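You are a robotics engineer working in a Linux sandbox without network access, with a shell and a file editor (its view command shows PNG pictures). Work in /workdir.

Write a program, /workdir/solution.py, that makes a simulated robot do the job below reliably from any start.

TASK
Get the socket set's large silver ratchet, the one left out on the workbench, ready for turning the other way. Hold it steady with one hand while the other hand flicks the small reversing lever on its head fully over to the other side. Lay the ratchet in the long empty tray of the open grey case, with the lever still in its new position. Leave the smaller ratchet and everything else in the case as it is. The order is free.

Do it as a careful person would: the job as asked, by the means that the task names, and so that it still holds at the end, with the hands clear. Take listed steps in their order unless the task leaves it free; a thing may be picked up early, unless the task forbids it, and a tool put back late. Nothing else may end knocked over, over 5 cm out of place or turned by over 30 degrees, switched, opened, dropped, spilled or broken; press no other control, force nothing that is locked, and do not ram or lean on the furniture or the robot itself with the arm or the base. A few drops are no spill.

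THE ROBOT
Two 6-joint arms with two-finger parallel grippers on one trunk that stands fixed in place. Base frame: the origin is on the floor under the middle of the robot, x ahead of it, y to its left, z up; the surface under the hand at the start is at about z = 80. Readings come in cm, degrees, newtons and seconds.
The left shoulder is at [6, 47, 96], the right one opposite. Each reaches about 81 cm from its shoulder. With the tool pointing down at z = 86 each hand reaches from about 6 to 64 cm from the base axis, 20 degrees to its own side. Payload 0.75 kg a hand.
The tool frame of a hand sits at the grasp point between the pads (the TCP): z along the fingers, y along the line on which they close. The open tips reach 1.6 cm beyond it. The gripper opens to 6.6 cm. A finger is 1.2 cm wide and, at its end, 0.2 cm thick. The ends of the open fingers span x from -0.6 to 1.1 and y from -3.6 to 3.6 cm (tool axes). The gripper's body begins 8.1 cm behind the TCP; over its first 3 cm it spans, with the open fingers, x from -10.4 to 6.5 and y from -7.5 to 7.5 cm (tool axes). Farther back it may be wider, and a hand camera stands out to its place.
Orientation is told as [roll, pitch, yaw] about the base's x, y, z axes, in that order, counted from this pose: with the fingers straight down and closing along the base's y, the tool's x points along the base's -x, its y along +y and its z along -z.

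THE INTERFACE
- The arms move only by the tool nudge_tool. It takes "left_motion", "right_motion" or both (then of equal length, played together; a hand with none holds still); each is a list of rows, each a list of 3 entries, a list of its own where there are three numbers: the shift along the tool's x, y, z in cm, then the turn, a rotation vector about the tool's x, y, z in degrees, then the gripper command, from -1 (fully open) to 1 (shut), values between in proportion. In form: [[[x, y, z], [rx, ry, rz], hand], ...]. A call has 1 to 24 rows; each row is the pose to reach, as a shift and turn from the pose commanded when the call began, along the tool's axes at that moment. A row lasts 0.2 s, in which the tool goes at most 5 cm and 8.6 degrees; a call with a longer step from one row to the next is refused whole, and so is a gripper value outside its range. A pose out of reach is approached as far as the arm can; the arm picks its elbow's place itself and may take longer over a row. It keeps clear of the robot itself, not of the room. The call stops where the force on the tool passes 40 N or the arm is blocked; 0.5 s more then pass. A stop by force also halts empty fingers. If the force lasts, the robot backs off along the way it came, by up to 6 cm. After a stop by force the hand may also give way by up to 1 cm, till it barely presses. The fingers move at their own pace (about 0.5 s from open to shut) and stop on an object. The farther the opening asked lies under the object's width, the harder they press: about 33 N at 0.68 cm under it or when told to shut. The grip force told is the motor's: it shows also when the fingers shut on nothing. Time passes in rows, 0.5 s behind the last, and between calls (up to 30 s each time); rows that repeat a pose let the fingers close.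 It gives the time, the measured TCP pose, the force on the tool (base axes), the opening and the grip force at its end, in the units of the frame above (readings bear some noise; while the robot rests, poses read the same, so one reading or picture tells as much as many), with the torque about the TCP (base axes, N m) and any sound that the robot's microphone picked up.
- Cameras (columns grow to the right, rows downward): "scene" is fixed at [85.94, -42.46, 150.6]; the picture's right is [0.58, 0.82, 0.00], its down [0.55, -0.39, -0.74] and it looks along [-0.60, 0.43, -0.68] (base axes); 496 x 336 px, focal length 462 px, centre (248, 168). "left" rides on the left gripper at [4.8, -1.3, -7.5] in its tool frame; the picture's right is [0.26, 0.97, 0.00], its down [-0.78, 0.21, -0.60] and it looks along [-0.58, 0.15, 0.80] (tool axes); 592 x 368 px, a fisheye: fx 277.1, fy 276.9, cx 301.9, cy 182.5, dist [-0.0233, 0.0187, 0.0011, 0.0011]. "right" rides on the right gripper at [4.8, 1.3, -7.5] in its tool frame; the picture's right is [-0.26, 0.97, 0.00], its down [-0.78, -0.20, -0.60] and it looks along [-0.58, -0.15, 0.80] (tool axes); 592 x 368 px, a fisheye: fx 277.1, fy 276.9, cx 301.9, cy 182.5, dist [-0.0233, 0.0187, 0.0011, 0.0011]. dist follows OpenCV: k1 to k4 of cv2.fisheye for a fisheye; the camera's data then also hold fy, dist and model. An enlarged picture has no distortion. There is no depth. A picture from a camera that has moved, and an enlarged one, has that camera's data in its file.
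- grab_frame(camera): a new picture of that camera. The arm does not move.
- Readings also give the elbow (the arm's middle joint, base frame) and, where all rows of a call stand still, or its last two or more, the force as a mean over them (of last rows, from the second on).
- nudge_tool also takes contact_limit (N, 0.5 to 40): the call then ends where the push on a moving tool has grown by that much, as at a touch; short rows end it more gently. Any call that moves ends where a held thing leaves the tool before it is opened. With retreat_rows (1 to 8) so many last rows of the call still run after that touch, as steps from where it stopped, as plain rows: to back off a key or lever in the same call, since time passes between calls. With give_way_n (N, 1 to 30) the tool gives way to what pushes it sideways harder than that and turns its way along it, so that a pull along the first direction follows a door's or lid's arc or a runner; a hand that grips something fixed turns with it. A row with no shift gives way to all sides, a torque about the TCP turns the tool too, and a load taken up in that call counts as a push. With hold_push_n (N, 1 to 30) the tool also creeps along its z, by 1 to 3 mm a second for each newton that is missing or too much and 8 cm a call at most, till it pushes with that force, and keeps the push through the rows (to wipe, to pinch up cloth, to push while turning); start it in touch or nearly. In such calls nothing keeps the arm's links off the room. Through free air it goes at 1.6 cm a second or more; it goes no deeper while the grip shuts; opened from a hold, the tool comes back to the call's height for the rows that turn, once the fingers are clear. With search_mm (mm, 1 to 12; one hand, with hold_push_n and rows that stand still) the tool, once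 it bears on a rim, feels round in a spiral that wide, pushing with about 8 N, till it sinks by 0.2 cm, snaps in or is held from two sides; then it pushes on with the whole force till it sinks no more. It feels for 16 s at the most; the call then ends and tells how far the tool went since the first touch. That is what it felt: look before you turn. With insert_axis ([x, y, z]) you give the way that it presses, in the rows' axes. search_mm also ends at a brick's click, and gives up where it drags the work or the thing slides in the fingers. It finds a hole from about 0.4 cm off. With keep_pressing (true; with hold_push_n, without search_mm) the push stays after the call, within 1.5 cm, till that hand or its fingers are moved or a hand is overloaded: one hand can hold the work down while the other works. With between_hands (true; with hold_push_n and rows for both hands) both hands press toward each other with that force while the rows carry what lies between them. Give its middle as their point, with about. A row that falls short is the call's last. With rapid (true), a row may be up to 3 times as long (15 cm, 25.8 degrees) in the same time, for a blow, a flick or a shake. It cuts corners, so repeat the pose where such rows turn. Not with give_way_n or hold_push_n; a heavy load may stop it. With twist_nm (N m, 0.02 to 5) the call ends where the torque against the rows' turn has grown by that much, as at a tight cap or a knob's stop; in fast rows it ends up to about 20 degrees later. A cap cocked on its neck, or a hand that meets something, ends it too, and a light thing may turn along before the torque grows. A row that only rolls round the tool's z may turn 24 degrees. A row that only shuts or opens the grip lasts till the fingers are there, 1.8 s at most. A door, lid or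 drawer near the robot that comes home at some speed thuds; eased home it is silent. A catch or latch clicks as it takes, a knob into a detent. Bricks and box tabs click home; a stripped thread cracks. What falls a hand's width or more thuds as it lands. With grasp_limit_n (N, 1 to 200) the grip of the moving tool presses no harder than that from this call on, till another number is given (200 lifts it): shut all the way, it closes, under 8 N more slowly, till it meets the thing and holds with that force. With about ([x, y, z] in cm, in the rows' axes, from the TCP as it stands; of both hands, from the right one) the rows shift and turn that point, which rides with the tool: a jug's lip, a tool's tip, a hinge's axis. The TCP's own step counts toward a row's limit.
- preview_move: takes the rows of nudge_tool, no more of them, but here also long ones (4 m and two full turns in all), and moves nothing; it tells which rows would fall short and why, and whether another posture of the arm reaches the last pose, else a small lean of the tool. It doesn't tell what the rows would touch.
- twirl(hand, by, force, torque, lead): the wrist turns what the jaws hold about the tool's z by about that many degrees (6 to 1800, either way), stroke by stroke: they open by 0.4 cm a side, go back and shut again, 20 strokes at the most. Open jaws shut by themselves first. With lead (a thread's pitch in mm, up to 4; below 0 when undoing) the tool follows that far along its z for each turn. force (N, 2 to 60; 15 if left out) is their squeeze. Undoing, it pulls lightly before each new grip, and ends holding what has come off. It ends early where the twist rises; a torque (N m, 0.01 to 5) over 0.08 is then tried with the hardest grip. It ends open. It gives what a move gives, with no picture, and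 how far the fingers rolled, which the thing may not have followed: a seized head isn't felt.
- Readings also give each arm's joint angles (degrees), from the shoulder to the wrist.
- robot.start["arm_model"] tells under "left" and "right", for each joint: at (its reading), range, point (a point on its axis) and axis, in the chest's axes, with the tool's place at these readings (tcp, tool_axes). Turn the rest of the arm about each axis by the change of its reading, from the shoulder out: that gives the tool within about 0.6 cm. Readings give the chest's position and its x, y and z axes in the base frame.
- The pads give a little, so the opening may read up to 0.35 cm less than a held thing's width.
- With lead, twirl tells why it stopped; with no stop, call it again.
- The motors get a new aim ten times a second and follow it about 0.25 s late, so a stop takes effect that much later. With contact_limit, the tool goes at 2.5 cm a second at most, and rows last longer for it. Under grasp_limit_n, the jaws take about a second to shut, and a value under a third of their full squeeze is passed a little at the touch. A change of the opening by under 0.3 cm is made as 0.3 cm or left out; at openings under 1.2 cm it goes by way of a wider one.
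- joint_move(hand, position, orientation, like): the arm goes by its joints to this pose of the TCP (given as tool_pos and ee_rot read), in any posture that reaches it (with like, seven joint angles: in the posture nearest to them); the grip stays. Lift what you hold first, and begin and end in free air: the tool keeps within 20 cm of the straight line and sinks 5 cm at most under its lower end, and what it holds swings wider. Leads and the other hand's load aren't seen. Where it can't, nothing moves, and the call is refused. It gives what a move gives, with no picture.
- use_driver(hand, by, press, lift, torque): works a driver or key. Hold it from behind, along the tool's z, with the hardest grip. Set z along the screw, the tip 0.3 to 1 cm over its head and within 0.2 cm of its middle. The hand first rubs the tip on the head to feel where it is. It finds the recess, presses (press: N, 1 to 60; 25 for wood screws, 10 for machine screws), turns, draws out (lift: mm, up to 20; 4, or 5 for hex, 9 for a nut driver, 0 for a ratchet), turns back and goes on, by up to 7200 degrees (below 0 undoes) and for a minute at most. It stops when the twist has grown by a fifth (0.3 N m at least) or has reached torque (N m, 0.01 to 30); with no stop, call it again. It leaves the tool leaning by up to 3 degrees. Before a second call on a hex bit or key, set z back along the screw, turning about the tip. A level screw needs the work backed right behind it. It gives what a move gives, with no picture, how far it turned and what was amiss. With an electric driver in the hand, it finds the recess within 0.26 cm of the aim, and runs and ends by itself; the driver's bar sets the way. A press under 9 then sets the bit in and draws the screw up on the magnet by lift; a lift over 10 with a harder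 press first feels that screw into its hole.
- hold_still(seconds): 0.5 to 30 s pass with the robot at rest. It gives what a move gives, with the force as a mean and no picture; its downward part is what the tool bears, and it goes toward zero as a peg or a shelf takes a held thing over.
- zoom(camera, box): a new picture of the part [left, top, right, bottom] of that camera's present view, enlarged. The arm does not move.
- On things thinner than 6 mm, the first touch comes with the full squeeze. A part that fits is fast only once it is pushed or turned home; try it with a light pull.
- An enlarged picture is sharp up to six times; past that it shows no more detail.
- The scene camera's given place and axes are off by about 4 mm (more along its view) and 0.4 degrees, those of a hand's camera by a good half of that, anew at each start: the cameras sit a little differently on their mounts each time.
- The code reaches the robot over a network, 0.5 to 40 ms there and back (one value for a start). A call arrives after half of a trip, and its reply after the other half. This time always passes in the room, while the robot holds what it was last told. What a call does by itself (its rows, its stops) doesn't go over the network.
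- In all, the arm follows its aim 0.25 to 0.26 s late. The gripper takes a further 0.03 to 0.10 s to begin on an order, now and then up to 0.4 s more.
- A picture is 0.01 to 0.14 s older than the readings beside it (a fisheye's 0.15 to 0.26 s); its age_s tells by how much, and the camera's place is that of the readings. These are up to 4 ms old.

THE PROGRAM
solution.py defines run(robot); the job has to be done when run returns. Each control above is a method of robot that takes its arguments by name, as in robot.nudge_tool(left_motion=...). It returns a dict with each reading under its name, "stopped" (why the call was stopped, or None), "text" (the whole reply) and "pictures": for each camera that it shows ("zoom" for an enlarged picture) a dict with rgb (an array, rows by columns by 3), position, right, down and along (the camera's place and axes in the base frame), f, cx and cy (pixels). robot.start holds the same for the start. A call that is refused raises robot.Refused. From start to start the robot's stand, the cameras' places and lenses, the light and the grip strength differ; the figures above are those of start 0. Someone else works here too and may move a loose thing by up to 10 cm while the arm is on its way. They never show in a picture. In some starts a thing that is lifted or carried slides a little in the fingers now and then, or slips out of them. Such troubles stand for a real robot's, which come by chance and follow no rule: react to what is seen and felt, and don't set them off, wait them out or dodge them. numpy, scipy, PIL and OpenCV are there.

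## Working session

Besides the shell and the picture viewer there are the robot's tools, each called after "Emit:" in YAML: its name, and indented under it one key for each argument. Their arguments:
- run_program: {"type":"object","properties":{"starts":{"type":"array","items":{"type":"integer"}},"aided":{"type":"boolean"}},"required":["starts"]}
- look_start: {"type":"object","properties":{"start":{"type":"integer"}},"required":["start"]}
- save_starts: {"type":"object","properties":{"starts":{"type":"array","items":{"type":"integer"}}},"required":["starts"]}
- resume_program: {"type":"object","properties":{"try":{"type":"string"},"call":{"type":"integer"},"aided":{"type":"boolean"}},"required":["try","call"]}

Start 0 reads:
time_s: 0.0
left_tool_pos: [29.01, 1.23, 106.04]
left_ee_rot: [0.8, 0.4, -0.1]
left_wrist_force: [-0.2, 1.7, 0.3]
left_torque: [-0.02, -0.05, -0.01]
left_gripper_width: 6.59
left_gripper_force: 0.1
left_joint angles: [63.3, 38.4, 0.0, 31.7, 0.0, 110.8, 63.2]
left_elbow: [16.51, 26.21, 115.8]
right_tool_pos: [33.42, -25.26, 110.23]
right_ee_rot: [-0.4, 0.3, -0.1]
right_wrist_force: [0.0, -0.9, -0.9]
right_torque: [0.01, -0.02, -0.03]
right_gripper_width: 6.59
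right_gripper_force: 0.0
right_joint angles: [38.5, -1.0, 0.0, 83.1, -0.1, 98.4, 38.5]
right_elbow: [10.28, -43.61, 126.11]
chest position: [0.01, -0.01, 95.98]
chest axes: [[1.0, -0.0002, 0.0], [0.0002, 1.0, 0.0], [0.0, 0.0, 1.0]]
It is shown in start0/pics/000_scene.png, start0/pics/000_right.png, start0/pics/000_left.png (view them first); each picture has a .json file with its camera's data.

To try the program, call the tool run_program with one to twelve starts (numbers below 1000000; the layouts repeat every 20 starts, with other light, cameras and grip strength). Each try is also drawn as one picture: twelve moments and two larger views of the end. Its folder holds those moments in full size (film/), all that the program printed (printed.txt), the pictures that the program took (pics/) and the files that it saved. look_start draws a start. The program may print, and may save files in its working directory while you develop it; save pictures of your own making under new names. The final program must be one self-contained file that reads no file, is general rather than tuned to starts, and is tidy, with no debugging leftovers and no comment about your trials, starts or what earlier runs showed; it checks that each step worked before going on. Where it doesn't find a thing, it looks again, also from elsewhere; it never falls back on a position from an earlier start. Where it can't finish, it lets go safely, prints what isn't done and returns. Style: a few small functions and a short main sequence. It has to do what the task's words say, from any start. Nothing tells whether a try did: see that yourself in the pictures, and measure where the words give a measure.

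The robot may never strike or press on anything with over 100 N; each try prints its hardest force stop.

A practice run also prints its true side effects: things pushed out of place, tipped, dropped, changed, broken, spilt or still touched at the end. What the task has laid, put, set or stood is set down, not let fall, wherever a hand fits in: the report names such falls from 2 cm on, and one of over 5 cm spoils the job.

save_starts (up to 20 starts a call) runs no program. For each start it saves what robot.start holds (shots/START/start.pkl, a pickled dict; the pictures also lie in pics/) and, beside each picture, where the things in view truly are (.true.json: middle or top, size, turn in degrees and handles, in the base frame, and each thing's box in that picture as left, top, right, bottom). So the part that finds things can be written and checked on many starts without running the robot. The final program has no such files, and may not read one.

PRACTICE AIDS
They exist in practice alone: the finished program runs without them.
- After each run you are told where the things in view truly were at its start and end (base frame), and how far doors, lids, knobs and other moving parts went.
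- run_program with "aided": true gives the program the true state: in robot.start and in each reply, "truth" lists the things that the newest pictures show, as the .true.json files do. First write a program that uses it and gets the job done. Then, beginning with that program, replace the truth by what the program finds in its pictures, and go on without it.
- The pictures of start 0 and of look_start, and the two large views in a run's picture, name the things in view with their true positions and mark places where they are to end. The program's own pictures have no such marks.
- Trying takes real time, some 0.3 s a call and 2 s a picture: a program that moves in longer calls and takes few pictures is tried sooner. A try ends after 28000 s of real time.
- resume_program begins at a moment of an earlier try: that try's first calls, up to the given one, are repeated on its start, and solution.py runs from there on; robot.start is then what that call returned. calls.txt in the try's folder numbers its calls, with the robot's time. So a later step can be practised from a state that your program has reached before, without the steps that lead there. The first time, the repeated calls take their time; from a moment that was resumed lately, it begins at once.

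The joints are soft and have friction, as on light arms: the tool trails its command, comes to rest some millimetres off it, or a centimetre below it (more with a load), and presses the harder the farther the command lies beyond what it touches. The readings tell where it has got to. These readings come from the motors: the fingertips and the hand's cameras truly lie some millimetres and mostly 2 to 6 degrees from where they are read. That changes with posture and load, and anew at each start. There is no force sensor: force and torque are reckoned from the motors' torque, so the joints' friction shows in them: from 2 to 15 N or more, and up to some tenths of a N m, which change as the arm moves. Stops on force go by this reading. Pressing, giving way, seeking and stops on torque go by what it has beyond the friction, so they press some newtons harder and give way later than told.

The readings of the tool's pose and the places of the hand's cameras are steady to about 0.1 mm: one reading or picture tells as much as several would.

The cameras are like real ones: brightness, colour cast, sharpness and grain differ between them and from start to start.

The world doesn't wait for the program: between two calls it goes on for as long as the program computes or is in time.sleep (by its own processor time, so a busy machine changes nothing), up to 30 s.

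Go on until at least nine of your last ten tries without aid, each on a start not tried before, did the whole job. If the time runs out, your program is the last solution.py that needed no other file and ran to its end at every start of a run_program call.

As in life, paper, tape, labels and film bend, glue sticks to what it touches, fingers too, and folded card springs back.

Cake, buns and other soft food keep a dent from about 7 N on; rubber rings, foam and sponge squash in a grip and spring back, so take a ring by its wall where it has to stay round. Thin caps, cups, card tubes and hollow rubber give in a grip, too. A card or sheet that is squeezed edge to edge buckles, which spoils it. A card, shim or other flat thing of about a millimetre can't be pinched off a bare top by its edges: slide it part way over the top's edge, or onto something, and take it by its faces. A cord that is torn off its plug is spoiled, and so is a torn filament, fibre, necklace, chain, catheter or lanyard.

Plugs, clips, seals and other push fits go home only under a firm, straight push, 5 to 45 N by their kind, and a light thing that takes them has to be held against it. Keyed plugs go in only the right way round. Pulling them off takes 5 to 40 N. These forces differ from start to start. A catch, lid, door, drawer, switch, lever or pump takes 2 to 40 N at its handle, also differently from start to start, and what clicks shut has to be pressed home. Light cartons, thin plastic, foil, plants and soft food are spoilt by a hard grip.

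```bash
cd /workdir; ls -laR . | head -50; cat start0/pics/*.json; nproc; free -g; python3 -c "import cv2, numpy, scipy; print(cv2.__version__, numpy.__version__, scipy.__version__)"; pip list 2>/dev/null
```

```text
.:
total 16
drwxr-xr-x  4 agent agent 4096 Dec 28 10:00 .
drwxr-xr-x 22 root  root  4096 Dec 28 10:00 ..
drwxr-xr-x  2 agent agent 4096 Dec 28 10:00 pics
drwxr-xr-x  3 agent agent 4096 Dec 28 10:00 start0

./pics:
total 8
drwxr-xr-x 2 agent agent 4096 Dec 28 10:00 .
drwxr-xr-x 4 agent agent 4096 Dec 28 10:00 ..

./start0:
total 12
drwxr-xr-x 3 agent agent 4096 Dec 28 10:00 .
drwxr-xr-x 4 agent agent 4096 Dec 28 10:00 ..
drwxr-xr-x 2 agent agent 4096 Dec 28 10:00 pics

./start0/pics:
total 856
drwxr-xr-x 2 agent agent   4096 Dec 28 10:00 .
drwxr-xr-x 3 agent agent   4096 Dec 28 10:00 ..
-rw-r--r-- 1 agent agent    272 Jan  1  1970 000_left.json
-rw-r--r-- 1 agent agent 307850 Jan  1  1970 000_left.png
-rw-r--r-- 1 agent agent    275 Jan  1  1970 000_right.json
-rw-r--r-- 1 agent agent 301368 Jan  1  1970 000_right.png
-rw-r--r-- 1 agent agent    193 Jan  1  1970 000_scene.json
-rw-r--r-- 1 agent agent 241164 Jan  1  1970 000_scene.png
{"position": [24.21, -0.13, 113.58], "right": [-0.2534, 0.9672, 0.0143], "down": [0.7808, 0.1958, 0.5934], "along": [0.5712, 0.1615, -0.8048], "f": 277.1, "cx": 301.9, "cy": 182.5, "fy": 276.9, "dist": [-0.0233, 0.0187, 0.0011, 0.0011], "model": "fisheye", "age_s": 0.244}{"position": [28.57, -23.88, 117.74], "right": [0.2578, 0.9662, -0.0088], "down": [0.7789, -0.2024, 0.5937], "along": [0.5718, -0.1599, -0.8047], "f": 277.1, "cx": 301.9, "cy": 182.5, "fy": 276.9, "dist": [-0.0233, 0.0187, 0.0011, 0.0011], "model": "fisheye", "age_s": 0.206}{"position": [85.94, -42.46, 150.6], "right": [0.5782, 0.8159, 0.0], "down": [0.553, -0.3919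, -0.7352], "along": [-0.5999, 0.4251, -0.6778], "f": 461.6, "cx": 248.0, "cy": 168.0, "age_s": 0.07}2
               total        used        free      shared  buff/cache   available
Mem:               3           0           3           0           0           3
Swap:              0           0           0
4.12.0 2.3.5 1.16.1
```

View /workdir/start0/pics/000_scene.png

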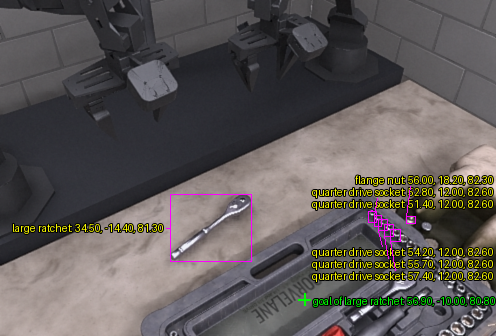

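View /workdir/start0/pics/000_right.png

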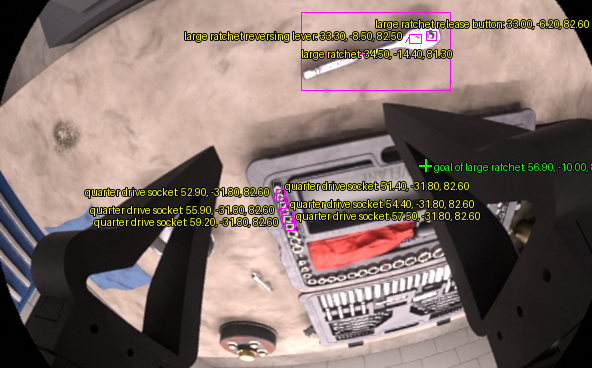

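View /workdir/start0/pics/000_left.png

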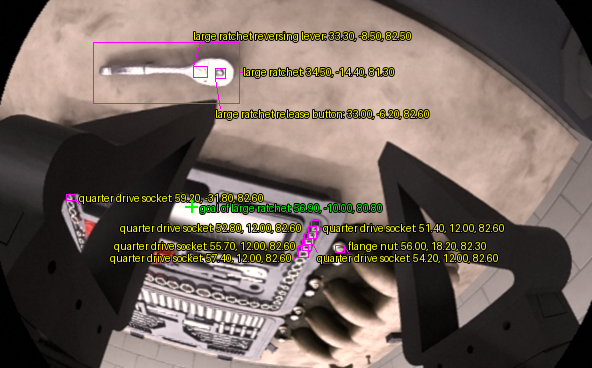

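Emit:
save_starts:
  starts: [0,1,2,3,4,5,6,7,8,9,10,11,12,13,14,15,16,17,18,19]

```text
shots/0: start.pkl, pics/000_scene.true.json, pics/000_right.true.json, pics/000_left.true.json
shots/1: start.pkl, pics/000_scene.true.json, pics/000_right.true.json, pics/000_left.true.json
shots/2: start.pkl, pics/000_scene.true.json, pics/000_right.true.json, pics/000_left.true.json
shots/3: start.pkl, pics/000_scene.true.json, pics/000_right.true.json, pics/000_left.true.json
shots/4: start.pkl, pics/000_scene.true.json, pics/000_right.true.json, pics/000_left.true.json
shots/5: start.pkl, pics/000_scene.true.json, pics/000_right.true.json, pics/000_left.true.json
shots/6: start.pkl, pics/000_scene.true.json, pics/000_right.true.json, pics/000_left.true.json
shots/7: start.pkl, pics/000_scene.true.json, pics/000_right.true.json, pics/000_left.true.json
shots/8: start.pkl, pics/000_scene.true.json, pics/000_right.true.json, pics/000_left.true.json
shots/9: start.pkl, pics/000_scene.true.json, pics/000_right.true.json, pics/000_left.true.json
shots/10: start.pkl, pics/000_scene.true.json, pics/000_right.true.json, pics/000_left.true.json
shots/11: start.pkl, pics/000_scene.true.json, pics/000_right.true.json, pics/000_left.true.json
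shots/12: start.pkl, pics/000_scene.true.json, pics/000_right.true.json, pics/000_left.true.json
shots/13: start.pkl, pics/000_scene.true.json, pics/000_right.true.json, pics/000_left.true.json
shots/14: start.pkl, pics/000_scene.true.json, pics/000_right.true.json, pics/000_left.true.json
shots/15: start.pkl, pics/000_scene.true.json, pics/000_right.true.json, pics/000_left.true.json
shots/16: start.pkl, pics/000_scene.true.json, pics/000_right.true.json, pics/000_left.true.json
shots/17: start.pkl, pics/000_scene.true.json, pics/000_right.true.json, pics/000_left.true.json
shots/18: start.pkl, pics/000_scene.true.json, pics/000_right.true.json, pics/000_left.true.json
shots/19: start.pkl, pics/000_scene.true.json, pics/000_right.true.json, pics/000_left.true.json
```

```bash
cd /workdir; ls shots/0 shots/0/pics; python3 -c "
import pickle, json, pprint
s=pickle.load(open('shots/0/start.pkl','rb'))
for k,v in s.items():
    if k=='pictures':
        for c,p in v.items(): print(c,{a:(b if a!='rgb' else b.shape) for a,b in p.items()})
    else: print(k, v)
"; cat shots/0/pics/000_left.true.json | head -c 5000
```

```text
shots/0:
pics
start.pkl

shots/0/pics:
000_left.json
000_left.png
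000_left.true.json
000_right.json
000_right.png
000_right.true.json
000_scene.json
000_scene.png
000_scene.true.json
stopped None
text time_s: 0.0
left_tool_pos: [29.01, 1.23, 106.04]
left_ee_rot: [0.8, 0.4, -0.1]
left_wrist_force: [-0.2, 1.7, 0.3]
left_torque: [-0.02, -0.05, -0.01]
left_gripper_width: 6.59
left_gripper_force: 0.1
left_joint angles: [63.3, 38.4, 0.0, 31.7, 0.0, 110.8, 63.2]
left_elbow: [16.51, 26.21, 115.8]
right_tool_pos: [33.42, -25.26, 110.23]
right_ee_rot: [-0.4, 0.3, -0.1]
right_wrist_force: [0.0, -0.9, -0.9]
right_torque: [0.01, -0.02, -0.03]
right_gripper_width: 6.59
right_gripper_force: 0.0
right_joint angles: [38.5, -1.0, 0.0, 83.1, -0.1, 98.4, 38.5]
right_elbow: [10.28, -43.61, 126.11]
chest position: [0.01, -0.01, 95.98]
chest axes: [[1.0, -0.0002, 0.0], [0.0002, 1.0, 0.0], [0.0, 0.0, 1.0]]
time_s 0.0
left_tool_pos [29.01, 1.23, 106.04]
left_ee_rot [0.8, 0.4, -0.1]
left_wrist_force [-0.2, 1.7, 0.3]
left_torque [-0.02, -0.05, -0.01]
left_gripper_width 6.59
left_gripper_force 0.1
left_joint angles [63.3, 38.4, 0.0, 31.7, 0.0, 110.8, 63.2]
left_elbow [16.51, 26.21, 115.8]
right_tool_pos [33.42, -25.26, 110.23]
right_ee_rot [-0.4, 0.3, -0.1]
right_wrist_force [0.0, -0.9, -0.9]
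right_torque [0.01, -0.02, -0.03]
right_gripper_width 6.59
right_gripper_force 0.0
right_joint angles [38.5, -1.0, 0.0, 83.1, -0.1, 98.4, 38.5]
right_elbow [10.28, -43.61, 126.11]
chest position [0.01, -0.01, 95.98]
chest axes [[1.0, -0.0002, 0.0], [0.0002, 1.0, 0.0], [0.0, 0.0, 1.0]]
scene {'position': array([ 85.94, -42.46, 150.6 ]), 'right': array([0.5782, 0.8159, 0.    ]), 'down': array([ 0.553 , -0.3919, -0.7352]), 'along': array([-0.5999,  0.4251, -0.6778]), 'f': 461.6, 'cx': 248.0, 'cy': 168.0, 'age_s': 0.07, 'rgb': (336, 496, 3)}
right {'position': array([ 28.57, -23.88, 117.74]), 'right': array([ 0.2578,  0.9662, -0.0088]), 'down': array([ 0.7789, -0.2024,  0.5937]), 'along': array([ 0.5718, -0.1599, -0.8047]), 'f': 277.1, 'cx': 301.9, 'cy': 182.5, 'fy': 276.9, 'dist': array([-0.0233,  0.0187,  0.0011,  0.0011]), 'model': 'fisheye', 'age_s': 0.206, 'rgb': (368, 592, 3)}
left {'position': array([ 24.21,  -0.13, 113.58]), 'right': array([-0.2534,  0.9672,  0.0143]), 'down': array([0.7808, 0.1958, 0.5934]), 'along': array([ 0.5712,  0.1615, -0.8048]), 'f': 277.1, 'cx': 301.9, 'cy': 182.5, 'fy': 276.9, 'dist': array([-0.0233,  0.0187,  0.0011,  0.0011]), 'model': 'fisheye', 'age_s': 0.244, 'rgb': (368, 592, 3)}
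arm_model {'left': {'at': [63.3, 38.44, 0.0, 31.66, 0.05, 110.79, 63.18], 'range': [[-175.0, 175.0], [-104.0, 70.0], [0.0, 0.0], [2.0, 178.0], [-175.0, 175.0], [-105.0, 126.0], [-175.0, 175.0]], 'point': [[6.0, 47.0, -4.81], [6.0, 47.0, 0.0], [6.0, 47.0, 0.0], [16.48, 26.17, 19.79], [24.93, 9.37, 26.6], [29.15, 0.97, 30.01], [29.07, 1.11, 19.53]], 'axis': [[0.0, 0.0, -1.0], [0.8933, 0.4494, 0.0], [0.0, 0.0, 0.0], [0.8933, 0.4494, 0.0], [-0.4226, 0.84, -0.3404], [0.8935, 0.4491, -0.0008], [0.0076, -0.0134, 0.9999]], 'slides': [False, False, False, False, False, False, False], 'tcp': [29.01, 1.24, 10.04], 'tool_axes': [[-1.0, 0.0015, 0.0069], [0.0016, 0.9999, 0.0134], [-0.0068, 0.0134, -0.9999]]}, 'right': {'at': [38.54, -0.96, 0.0, 83.08, -0.13, 98.4, 38.52], 'range': [[-175.0, 175.0], [-104.0, 70.0], [0.0, 0.0], [2.0, 178.0], [-175.0, 175.0], [-105.0, 126.0], [-175.0, 175.0]], 'point': [[6.0, -47.0, -4.8], [6.0, -47.0, 0.0], [6.0, -47.0, 0.0], [10.26, -43.6, 30.1], [25.76, -31.26, 32.84], [33.51, -25.09, 34.21], [33.45, -25.17, 23.74]], 'axis': [[0.0, 0.0, 1.0], [-0.6231, 0.7822, 0.0], [0.0, 0.0, 0.0], [-0.6231, 0.7822, 0.0], [0.7748, 0.6172, 0.1372], [-0.6228, 0.7824, -0.0022], [-0.0056, -0.0073, -1.0]], 'slides': [False, False, False, False, False, False, False], 'tcp': [33.4, -25.24, 14.24], 'tool_axes': [[-1.0, 0.0008, 0.0048], [0.0008, 1.0, -0.0073], [-0.0048, -0.0073, -1.0]]}}
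{"time_s": 0.0, "things": [{"name": "large ratchet", "centre": [34.5, -14.4, 81.3], "size": [20.4, 3.5, 1.6], "yaw": -80.0, "tilt": 3, "foot_top_z": [80.0, 82.7], "box": [93, 42, 239, 103]}, {"name": "large ratchet reversing lever", "centre": [33.3, -8.5, 82.5], "handles": [[33.2, -9.0, 82.6]], "moves": "turns", "axis": [0.01, -0.06, 1.0], "pivot": [33.4, -8.3, 82.4], "now": -24.0, "shut_open": [-24.0, 24.0], "box": [193, 66, 207, 77]}, {"name": "case parts tray", "top": [56.9, -10.0, 80.8], "size": [36.0, 8.8], "yaw": -90.0}, {"name": "large ratchet release button", "centre": [33.0, -6.2, 82.6], "moves": "slides", "axis": [-0.01, 0.06, -1.0], "now": -0.0, "shut_open": [0.0, 0.2], "box": [215, 68, 225, 78]}, {"name": "quarter drive socket", "centre": [51.4, -31.8, 82.6], "size": [1.2, 1.2, 2.5], "yaw": -21.0, "tilt": 0, "foot_top_z": [81.3, 83.8]}, {"name": "quarter drive socket", "centre": [51.4, 12.0, 82.6], "size": [1.2, 1.2, 2.5], "yaw": 98.0, "tilt": 0, "foot_top_z": [81.3, 83.8], "box": [311, 220, 319, 231]}, {"name": "quarter drive socket", "centre": [52.9, -31.8, 82.6], "size": [1.2, 1.2, 2.5], "yaw": -173.0, "tilt": 0, "foot_top_z": [81.3, 83.8]}, {"name": "quarter drive socket", "centre": [52.8, 12.0, 82.6], "size": [1.2, 1.2, 2.5], "yaw": -9.0, "tilt": 0, "foot_top_z": [81.3, 83.8], "box": [308, 226, 316, 238]}, {"name": "quarter drive socket", "centre": [54.4, -31.8, 82.6], "size": [1.2, 1.2, 2.5], "yaw": 159.0, "tilt": 0, "foot_top_z": [81.3, 83.8]}, {"name": "quarter drive socket", "centre": [54.2, 12.0, 82.6], "size": [1.3, 1.3, 2.5], "yaw": 36.0, "tilt": 0, "foot_top_z": [81.3, 83.8], "box": [304, 233, 313, 244]}, {"name": "quarter drive socket", "centre": [55.9, -31.8, 82.6], "size": [1.3, 1.3, 2.5], "yaw": -12.0, "tilt": 0, "foot_top_z": [81.3, 83.8]},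 {"name": "quarter drive socket", "centre": [55.7, 12.0, 82.6], "size": [1.4, 1.4, 2.5], "yaw": -105.0, "tilt": 0, "foot_top_z": [81.3, 83.8], "box": [302, 239, 311, 250]}, {"name": "quarter drive socket", "centre": [57.5, -31.8, 82.6], "size": [1.4, 1.4, 2.5], "yaw": 81.0, "tilt": 0, "foot_top_z": [81.3, 83.8]}, {"name": "quarter drive socket", "centre": [57.4, 12.0, 82.6], "size": [1.6, 1.6, 2.5], "yaw": 90.0, "tilt": 0, "foot_top_z": [81.3, 83.8], "box": [298, 245, 308, 257]}, {"name": "quarter drive socket", "centre": [59.2, -31.8, 82.6], "size": [1.6, 1.6, 2.5], "yaw": 153.0, "tilt": 0, "foot_top_z": [81.3, 83.8], "box": [66, 194, 75, 200]}, {"name": "flange nut", "centre": [56.0, 18.2, 82.3], "size": [1.6, 1.6, 0.7], "yaw": -90.0, "tilt": 0, "foot_top_z": [82.0, 82.7], "box": [335, 245, 344, 252]}]}
```

```bash
cd /workdir; cat > summ.py <<'E'
import json,pickle,numpy as np
from PIL import Image
names=set()
for s in range(20):
    d={}
    for c in ['scene','left','right']:
        for t in json.load(open(f'shots/{s}/pics/000_{c}.true.json'))['things']:
            d.setdefault(t['name'],t); names.add(t['name'])
    st=pickle.load(open(f'shots/{s}/start.pkl','rb'))
    r=d.get('large ratchet');l=d.get('large ratchet reversing lever');tr=d.get('case parts tray');b=d.get('large ratchet release button')
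    print(s,r and (r['centre'],r['size'],r['yaw'],r['tilt'],r['foot_top_z']),'| lever',l and (l['pivot'],l['handles'],l['now']),'| btn',b and b['centre'],'| tray',tr and (tr['top'],tr['size'],tr['yaw']))
    print('    ',st['left_tool_pos'],st['right_tool_pos'],st['pictures']['scene']['position'], st['chest position'], st['arm_model']['left']['point'][1])
print(names)
for c in ['scene','left','right']:
    ims=[Image.open(f'shots/{s}/pics/000_{c}.png') for s in range(20)]
    w,h=ims[0].size
    for k in range(2):
        W=Image.new('RGB',(w*3,h*4))
        for i,im in enumerate(ims[k*10:k*10+10]): W.paste(im.resize((w,h)),((i%3)*w,(i//3)*h))
        W.save(f'pics/all_{c}{k}.png')
E
python3 summ.py
```

```text
0 ([34.5, -14.4, 81.3], [20.4, 3.5, 1.6], -80.0, 3, [80.0, 82.7]) | lever ([33.4, -8.3, 82.4], [[33.2, -9.0, 82.6]], -24.0) | btn [33.0, -6.2, 82.6] | tray ([56.9, -10.0, 80.8], [36.0, 8.8], -90.0)
     [29.01, 1.23, 106.04] [33.42, -25.26, 110.23] [ 85.94 -42.46 150.6 ] [0.01, -0.01, 95.98] [6.0, 47.0, 0.0]
1 ([44.5, -19.4, 81.3], [20.4, 3.5, 1.6], -80.0, 3, [80.0, 82.7]) | lever ([43.4, -13.3, 82.4], [[43.2, -14.0, 82.6]], -24.0) | btn [43.0, -11.2, 82.6] | tray ([66.9, -15.0, 80.8], [36.0, 8.8], -90.0)
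     [35.41, -0.14, 98.56] [34.39, -28.48, 103.98] [137.9  -52.82 154.84] [-0.01, -0.0, 95.99] [6.0, 47.0, 0.0]
2 ([39.5, -4.4, 81.3], [20.4, 3.5, 1.6], -80.0, 3, [80.0, 82.7]) | lever ([38.4, 1.7, 82.4], [[38.2, 1.0, 82.6]], -24.0) | btn [38.0, 3.8, 82.6] | tray ([61.9, 0.0, 80.8], [36.0, 8.8], -90.0)
     [33.54, 11.21, 98.78] [31.32, -16.51, 109.25] [106.99 -12.03 140.44] [0.01, 0.0, 95.99] [6.0, 47.0, 0.0]
3 ([34.5, -9.4, 81.3], [20.4, 3.5, 1.6], -80.0, 3, [80.0, 82.7]) | lever ([33.4, -3.3, 82.4], [[33.2, -4.0, 82.6]], -24.0) | btn [33.0, -1.2, 82.6] | tray ([56.9, -5.0, 80.8], [36.0, 8.8], -90.0)
     [33.82, 10.61, 101.07] [29.42, -19.8, 110.17] [103.02  14.75 135.77] [-0.02, -0.01, 96.0] [6.0, 47.0, 0.0]
4 ([39.5, -9.4, 81.3], [20.4, 3.5, 1.6], -80.0, 3, [80.0, 82.7]) | lever ([38.4, -3.3, 82.4], [[38.2, -4.0, 82.6]], -24.0) | btn [38.0, -1.2, 82.6] | tray ([61.9, -5.0, 80.8], [36.0, 8.8], -90.0)
     [28.03, 7.53, 107.03] [34.65, -23.45, 104.27] [103.98  -4.32 146.25] [0.0, 0.0, 95.97] [6.0, 47.0, 0.0]
5 ([34.5, -14.4, 81.3], [20.4, 3.5, 1.6], -80.0, 3, [80.0, 82.7]) | lever ([33.4, -8.3, 82.4], [[33.2, -8.9, 82.6]], -24.0) | btn [33.0, -6.1, 82.6] | tray ([56.9, -10.0, 80.8], [36.0, 8.8], -90.0)
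     [35.38, 1.72, 98.67] [29.62, -19.39, 109.79] [ 82.59  23.75 152.82] [-0.01, 0.01, 95.98] [6.0, 47.0, 0.0]
6 ([44.5, -19.4, 81.3], [20.4, 3.5, 1.6], -80.0, 3, [80.0, 82.7]) | lever ([43.4, -13.3, 82.4], [[43.2, -14.0, 82.6]], -24.0) | btn [43.0, -11.2, 82.6] | tray ([66.9, -15.0, 80.8], [36.0, 8.8], -90.0)
     [35.41, 1.36, 98.69] [33.28, -25.39, 111.95] [111.7    3.82 138.52] [0.02, 0.01, 95.99] [6.0, 47.0, 0.0]
7 ([39.5, -4.4, 81.3], [20.4, 3.5, 1.6], -80.0, 3, [80.0, 82.7]) | lever ([38.4, 1.7, 82.4], [[38.2, 1.0, 82.6]], -24.0) | btn [38.0, 3.8, 82.6] | tray ([61.9, 0.0, 80.8], [36.0, 8.8], -90.0)
     [33.3, 12.12, 104.39] [32.49, -13.95, 102.92] [103.47 -32.07 135.26] [-0.02, 0.01, 95.99] [6.0, 47.0, 0.0]
8 ([34.5, -9.4, 81.3], [20.4, 3.5, 1.6], -80.0, 3, [80.0, 82.7]) | lever ([33.4, -3.3, 82.4], [[33.2, -4.0, 82.6]], -24.0) | btn [33.0, -1.2, 82.6] | tray ([56.9, -5.0, 80.8], [36.0, 8.8], -90.0)
     [34.42, 8.31, 98.79] [31.6, -15.93, 108.45] [ 80.7   24.12 156.93] [-0.01, -0.0, 95.99] [6.0, 47.0, 0.0]
9 ([39.5, -9.4, 81.3], [20.4, 3.5, 1.6], -80.0, 3, [80.0, 82.7]) | lever ([38.4, -3.3, 82.4], [[38.2, -4.0, 82.6]], -24.0) | btn [38.0, -1.2, 82.6] | tray ([61.9, -5.0, 80.8], [36.0, 8.8], -90.0)
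     [28.4, 5.84, 104.98] [40.27, -27.26, 101.26] [101.63 -34.3  139.71] [0.01, -0.01, 96.01] [6.0, 47.0, 0.0]
10 ([39.5, -4.4, 81.3], [20.4, 3.5, 1.6], -80.0, 3, [80.0, 82.7]) | lever ([38.4, 1.7, 82.4], [[38.2, 1.1, 82.6]], -24.0) | btn [38.0, 3.9, 82.6] | tray ([61.9, 0.0, 80.8], [36.0, 8.8], -90.0)
     [27.73, 8.5, 106.11] [32.46, -14.19, 101.91] [ 58.9  -63.99 142.72] [-0.01, -0.0, 96.0] [6.0, 47.0, 0.0]
11 ([34.5, -9.4, 81.3], [20.4, 3.5, 1.6], -80.0, 3, [80.0, 82.7]) | lever ([33.4, -3.3, 82.4], [[33.2, -4.0, 82.6]], -24.0) | btn [33.0, -1.2, 82.6] | tray ([56.9, -5.0, 80.8], [36.0, 8.8], -90.0)
     [34.63, 7.06, 98.72] [33.71, -24.84, 109.46] [ 95.    -0.47 150.22] [-0.01, -0.02, 95.99] [6.0, 47.0, 0.0]
12 ([39.5, -9.4, 81.3], [20.4, 3.5, 1.6], -80.0, 3, [80.0, 82.7]) | lever ([38.4, -3.3, 82.4], [[38.2, -4.0, 82.6]], -24.0) | btn [38.0, -1.2, 82.6] | tray ([61.9, -5.0, 80.8], [36.0, 8.8], -90.0)
     [34.82, 6.43, 98.78] [37.38, -18.79, 101.54] [ 76.58 -41.73 159.01] [0.0, 0.0, 96.01] [6.0, 47.0, 0.0]
13 ([34.5, -9.4, 81.3], [20.4, 3.5, 1.6], -80.0, 3, [80.0, 82.7]) | lever ([33.4, -3.3, 82.4], [[33.2, -3.9, 82.6]], -24.0) | btn [33.0, -1.1, 82.6] | tray ([56.9, -5.0, 80.8], [36.0, 8.8], -90.0)
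     [33.12, 12.54, 102.33] [34.86, -23.2, 107.6] [127.82 -32.12 160.57] [-0.01, -0.0, 96.0] [6.0, 47.0, 0.0]
14 ([39.5, -9.4, 81.3], [20.4, 3.5, 1.6], -80.0, 3, [80.0, 82.7]) | lever ([38.4, -3.3, 82.4], [[38.2, -4.0, 82.6]], -24.0) | btn [38.0, -1.2, 82.6] | tray ([61.9, -5.0, 80.8], [36.0, 8.8], -90.0)
     [33.74, 10.9, 103.31] [31.66, -15.89, 102.91] [124.45   3.78 175.71] [-0.01, 0.01, 96.01] [6.0, 47.0, 0.0]
15 ([39.5, -9.4, 81.3], [20.4, 3.5, 1.6], -80.0, 3, [80.0, 82.7]) | lever ([38.4, -3.3, 82.4], [[38.2, -4.0, 82.6]], -24.0) | btn [38.0, -1.2, 82.6] | tray ([61.9, -5.0, 80.8], [36.0, 8.8], -90.0)
     [34.77, 6.85, 101.83] [37.57, -18.3, 98.86] [ 48.28  47.   158.36] [-0.01, -0.01, 96.0] [6.0, 47.0, 0.0]
16 ([39.5, -9.4, 81.3], [20.4, 3.5, 1.6], -80.0, 3, [80.0, 82.7]) | lever ([38.4, -3.3, 82.4], [[38.2, -3.9, 82.6]], -24.0) | btn [38.0, -1.1, 82.6] | tray ([61.9, -5.0, 80.8], [36.0, 8.8], -90.0)
     [34.06, 9.72, 98.8] [29.22, -20.05, 110.89] [ 70.85 -42.15 161.83] [0.0, -0.01, 96.01] [6.0, 47.0, 0.0]
17 ([39.5, -9.4, 81.3], [20.4, 3.5, 1.6], -80.0, 3, [80.0, 82.7]) | lever ([38.4, -3.3, 82.4], [[38.2, -4.0, 82.6]], -24.0) | btn [38.0, -1.2, 82.6] | tray ([61.9, -5.0, 80.8], [36.0, 8.8], -90.0)
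     [27.32, 9.78, 106.87] [31.09, -16.95, 107.51] [110.72  -2.31 135.86] [-0.01, -0.0, 96.0] [6.0, 47.0, 0.0]
18 ([39.5, -9.4, 81.3], [20.4, 3.5, 1.6], -80.0, 3, [80.0, 82.7]) | lever ([38.4, -3.3, 82.4], [[38.2, -4.0, 82.6]], -24.0) | btn [38.0, -1.2, 82.6] | tray ([61.9, -5.0, 80.8], [36.0, 8.8], -90.0)
     [34.15, 9.19, 98.81] [30.82, -17.44, 105.67] [ 69.68  57.9  138.13] [-0.0, -0.0, 95.99] [6.0, 47.0, 0.0]
19 ([39.5, -9.4, 81.3], [20.4, 3.5, 1.6], -80.0, 3, [80.0, 82.7]) | lever ([38.4, -3.3, 82.4], [[38.2, -4.0, 82.6]], -24.0) | btn [38.0, -1.2, 82.6] | tray ([61.9, -5.0, 80.8], [36.0, 8.8], -90.0)
     [28.42, 5.86, 106.37] [31.85, -15.39, 104.52] [138.98 -21.57 154.67] [-0.01, -0.01, 96.01] [6.0, 47.0, 0.0]
{'steel parts dish', 'quarter drive socket', 'large ratchet release button', 'wide stud washer', 'bench parts drawer', 'flange nut', 'small ratchet', 'socket set case', 'large ratchet', 'case parts tray', 'large ratchet reversing lever'}
```

View /workdir/pics/all_scene0.png

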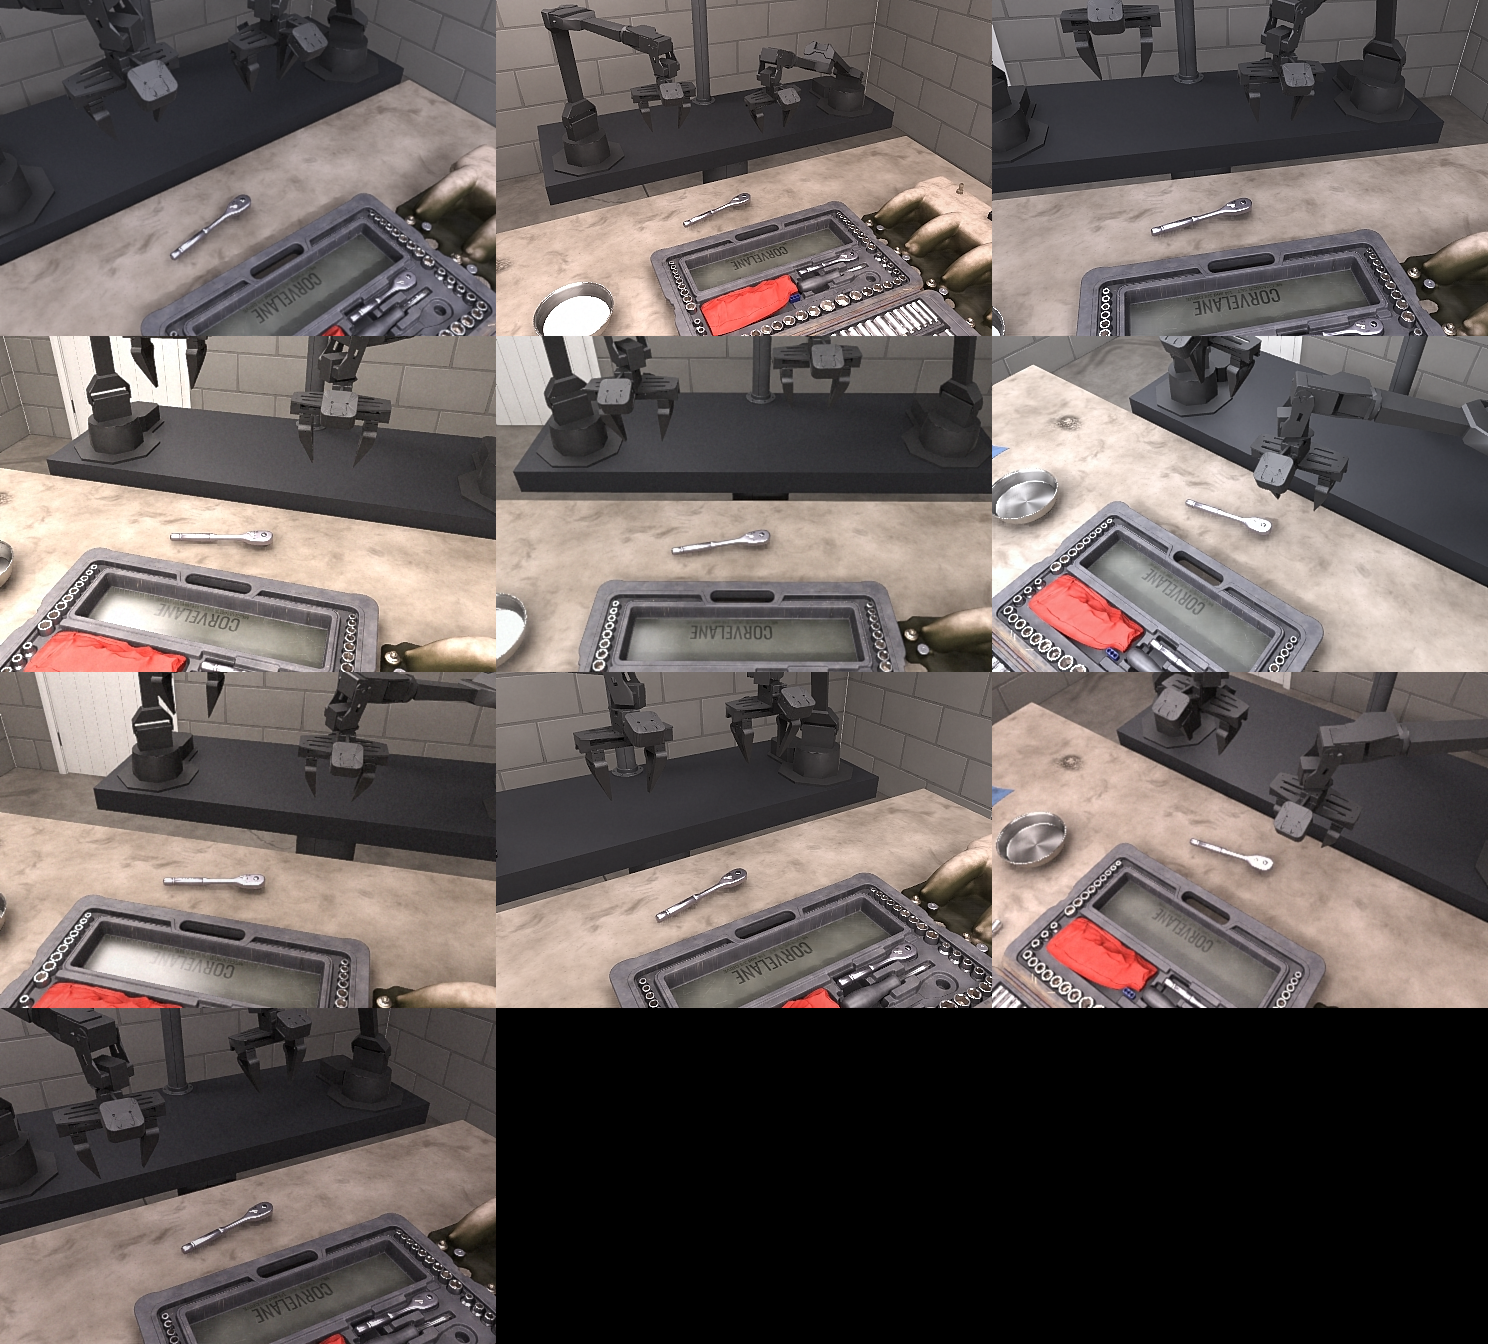

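View /workdir/pics/all_left0.png

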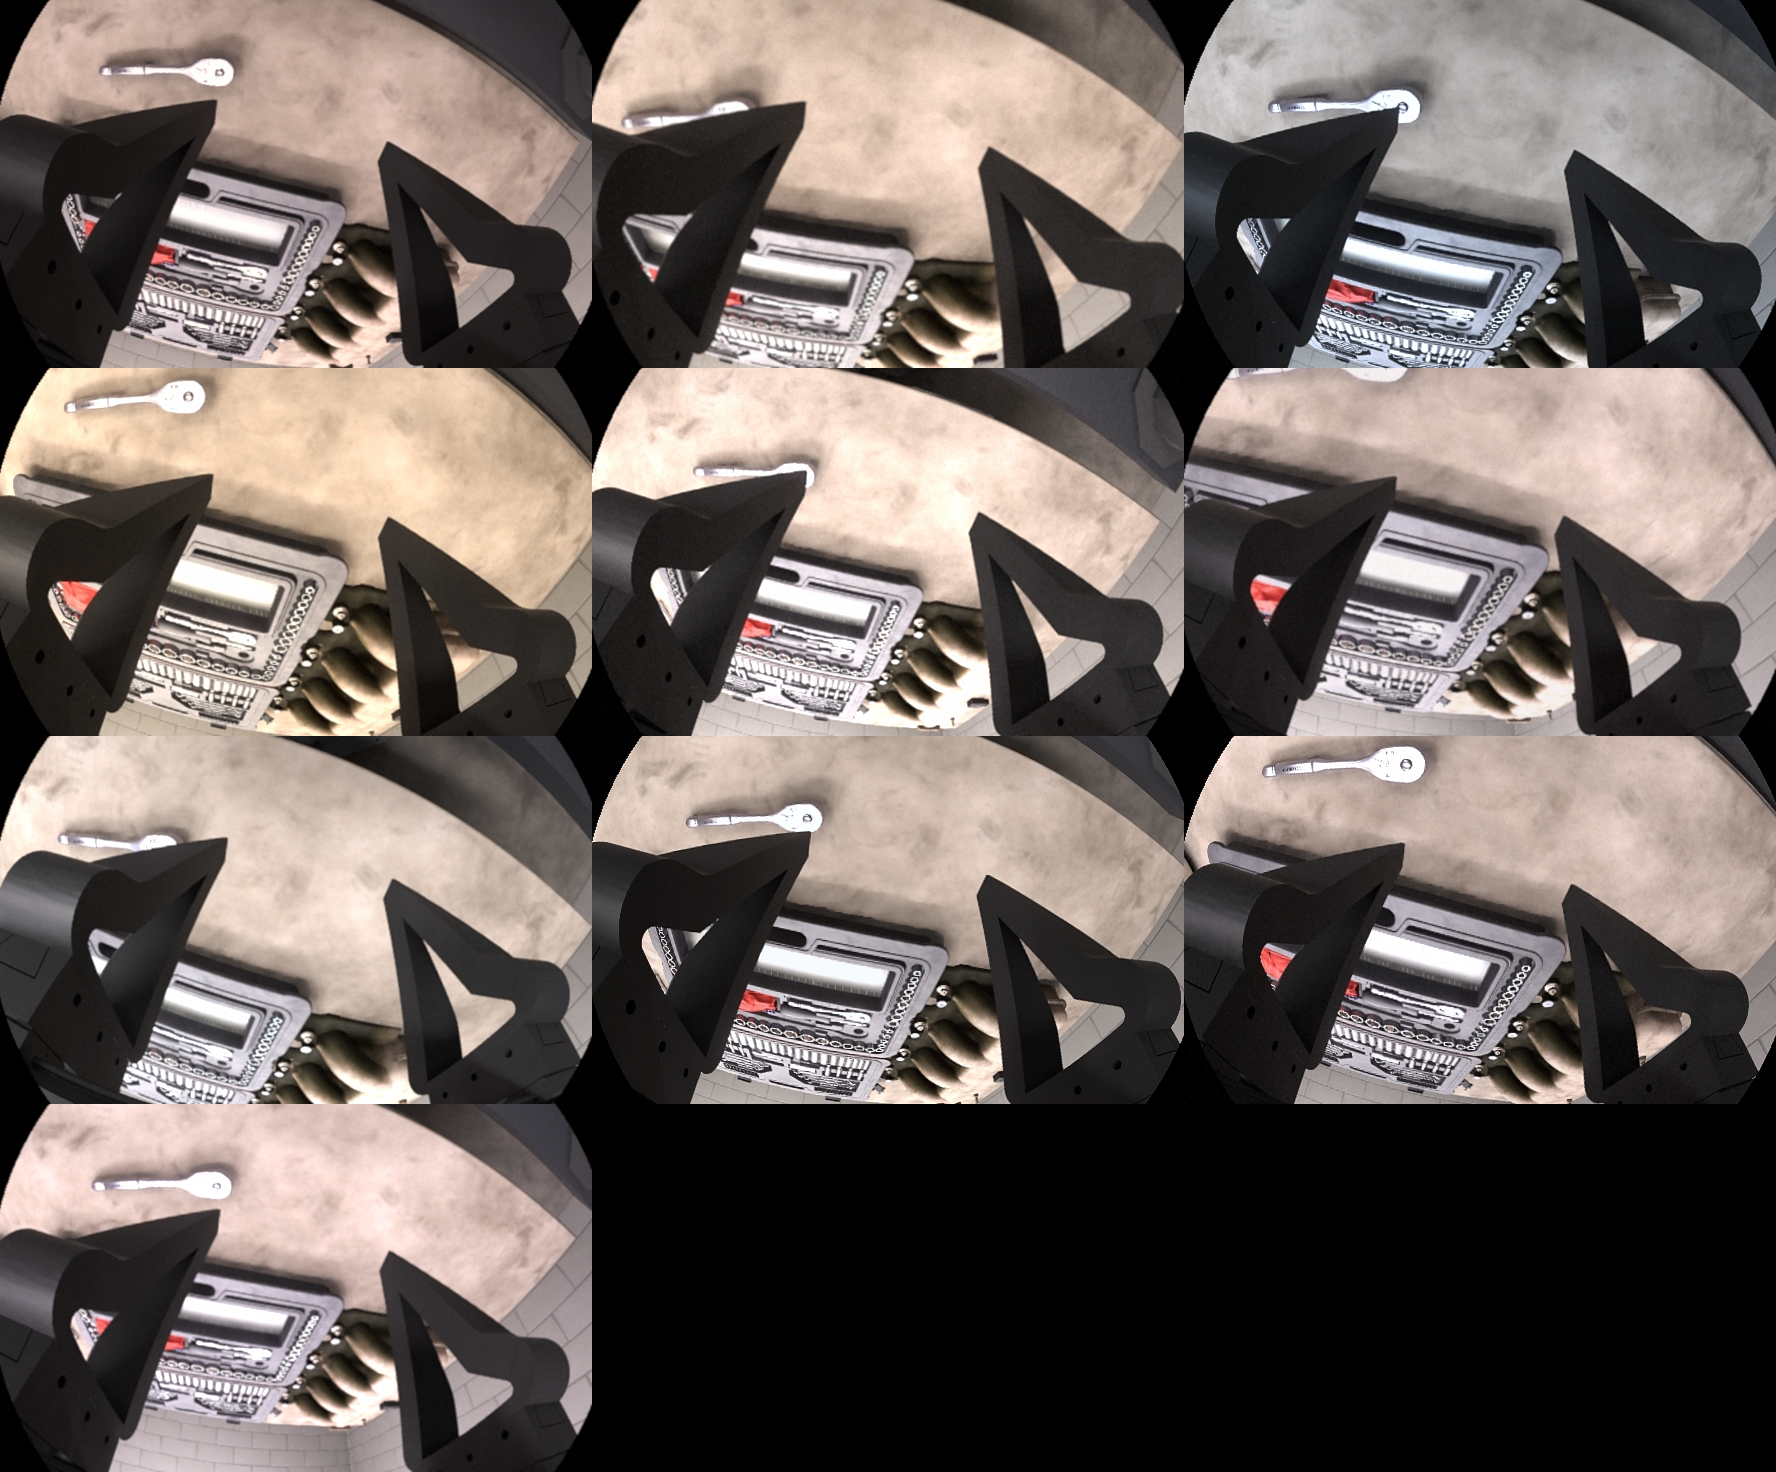

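View /workdir/pics/all_scene1.png

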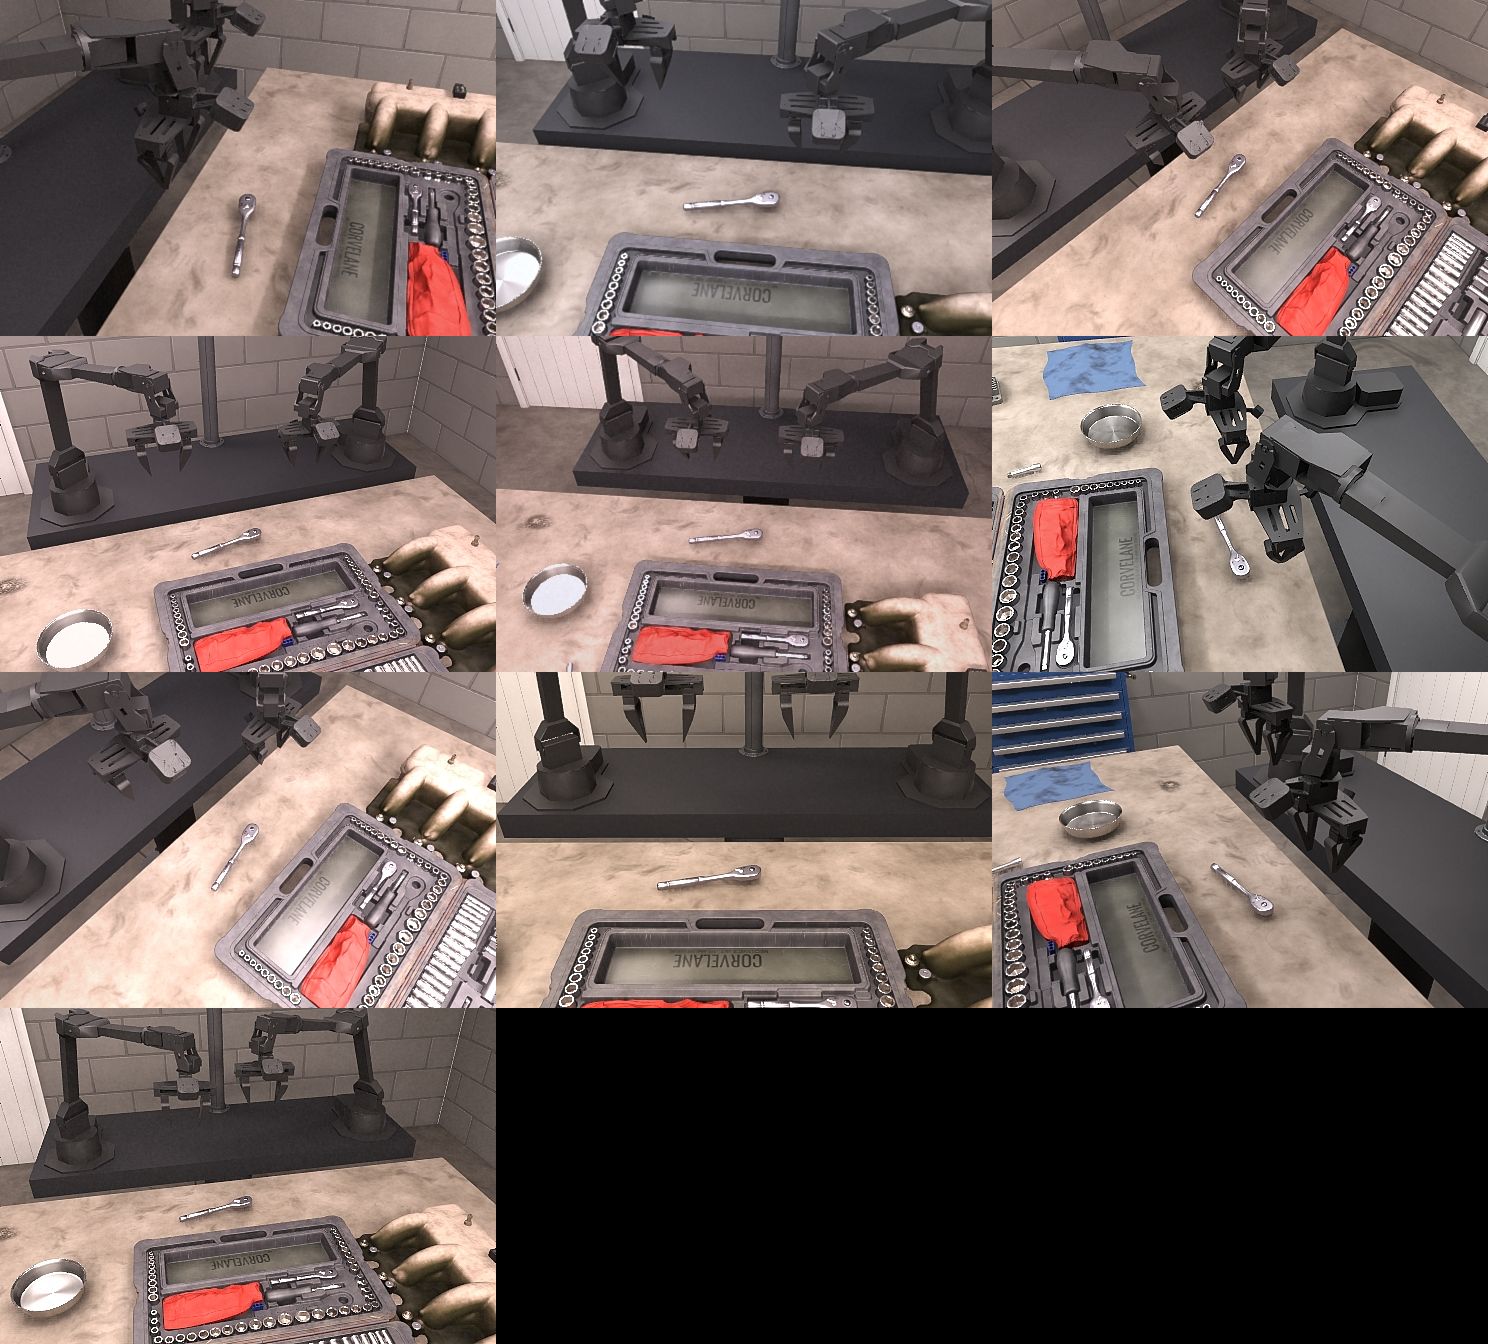

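```bash
cd /workdir; python3 - <<'E'
import json
seen=set()
for s in range(20):
    for c in ['scene','left','right']:
        for t in json.load(open(f'shots/{s}/pics/000_{c}.true.json'))['things']:
            if t['name'] not in seen:
                seen.add(t['name']); print(s,t)
E
```

```text
0 {'name': 'large ratchet', 'centre': [34.5, -14.4, 81.3], 'size': [20.4, 3.5, 1.6], 'yaw': -80.0, 'tilt': 3, 'foot_top_z': [80.0, 82.7], 'box': [170, 194, 251, 261]}
0 {'name': 'large ratchet reversing lever', 'centre': [33.3, -8.5, 82.5], 'handles': [[33.2, -9.0, 82.6]], 'moves': 'turns', 'axis': [0.01, -0.06, 1.0], 'pivot': [33.4, -8.3, 82.4], 'now': -24.0, 'shut_open': [-24.0, 24.0]}
0 {'name': 'case parts tray', 'top': [56.9, -10.0, 80.8], 'size': [36.0, 8.8], 'yaw': -90.0}
0 {'name': 'large ratchet release button', 'centre': [33.0, -6.2, 82.6], 'moves': 'slides', 'axis': [-0.01, 0.06, -1.0], 'now': -0.0, 'shut_open': [0.0, 0.2]}
0 {'name': 'quarter drive socket', 'centre': [51.4, -31.8, 82.6], 'size': [1.2, 1.2, 2.5], 'yaw': -21.0, 'tilt': 0, 'foot_top_z': [81.3, 83.8]}
0 {'name': 'flange nut', 'centre': [56.0, 18.2, 82.3], 'size': [1.6, 1.6, 0.7], 'yaw': -90.0, 'tilt': 0, 'foot_top_z': [82.0, 82.7], 'box': [406, 216, 415, 223]}
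2 {'name': 'wide stud washer', 'centre': [61.0, 28.2, 81.9], 'size': [2.0, 2.1, 0.2], 'yaw': -90.0, 'tilt': 0, 'foot_top_z': [81.8, 82.0], 'box': [415, 268, 428, 278]}
3 {'name': 'small ratchet', 'centre': [65.2, 5.2, 83.0], 'size': [15.1, 2.8, 1.3], 'yaw': -90.0, 'tilt': 0, 'foot_top_z': [82.3, 83.7], 'box': [200, 325, 248, 336]}
5 {'name': 'socket set case', 'centre': [62.7, -10.0, 81.9], 'size': [51.6, 33.7, 3.9], 'yaw': -90.0, 'tilt': 0, 'foot_top_z': [80.0, 83.9], 'box': [0, 165, 332, 336]}
6 {'name': 'bench parts drawer', 'centre': [46.7, 7.2, 67.6], 'handles': [[29.4, 7.2, 69.0]], 'moves': 'slides', 'axis': [-1.0, 0.0, 0.0], 'now': 0.0, 'shut_open': [0.0, 33.0]}
9 {'name': 'steel parts dish', 'centre': [62.0, -48.0, 82.1], 'size': [15.0, 14.6, 4.2], 'yaw': -90.0, 'tilt': 0, 'foot_top_z': [80.0, 84.2]}
```

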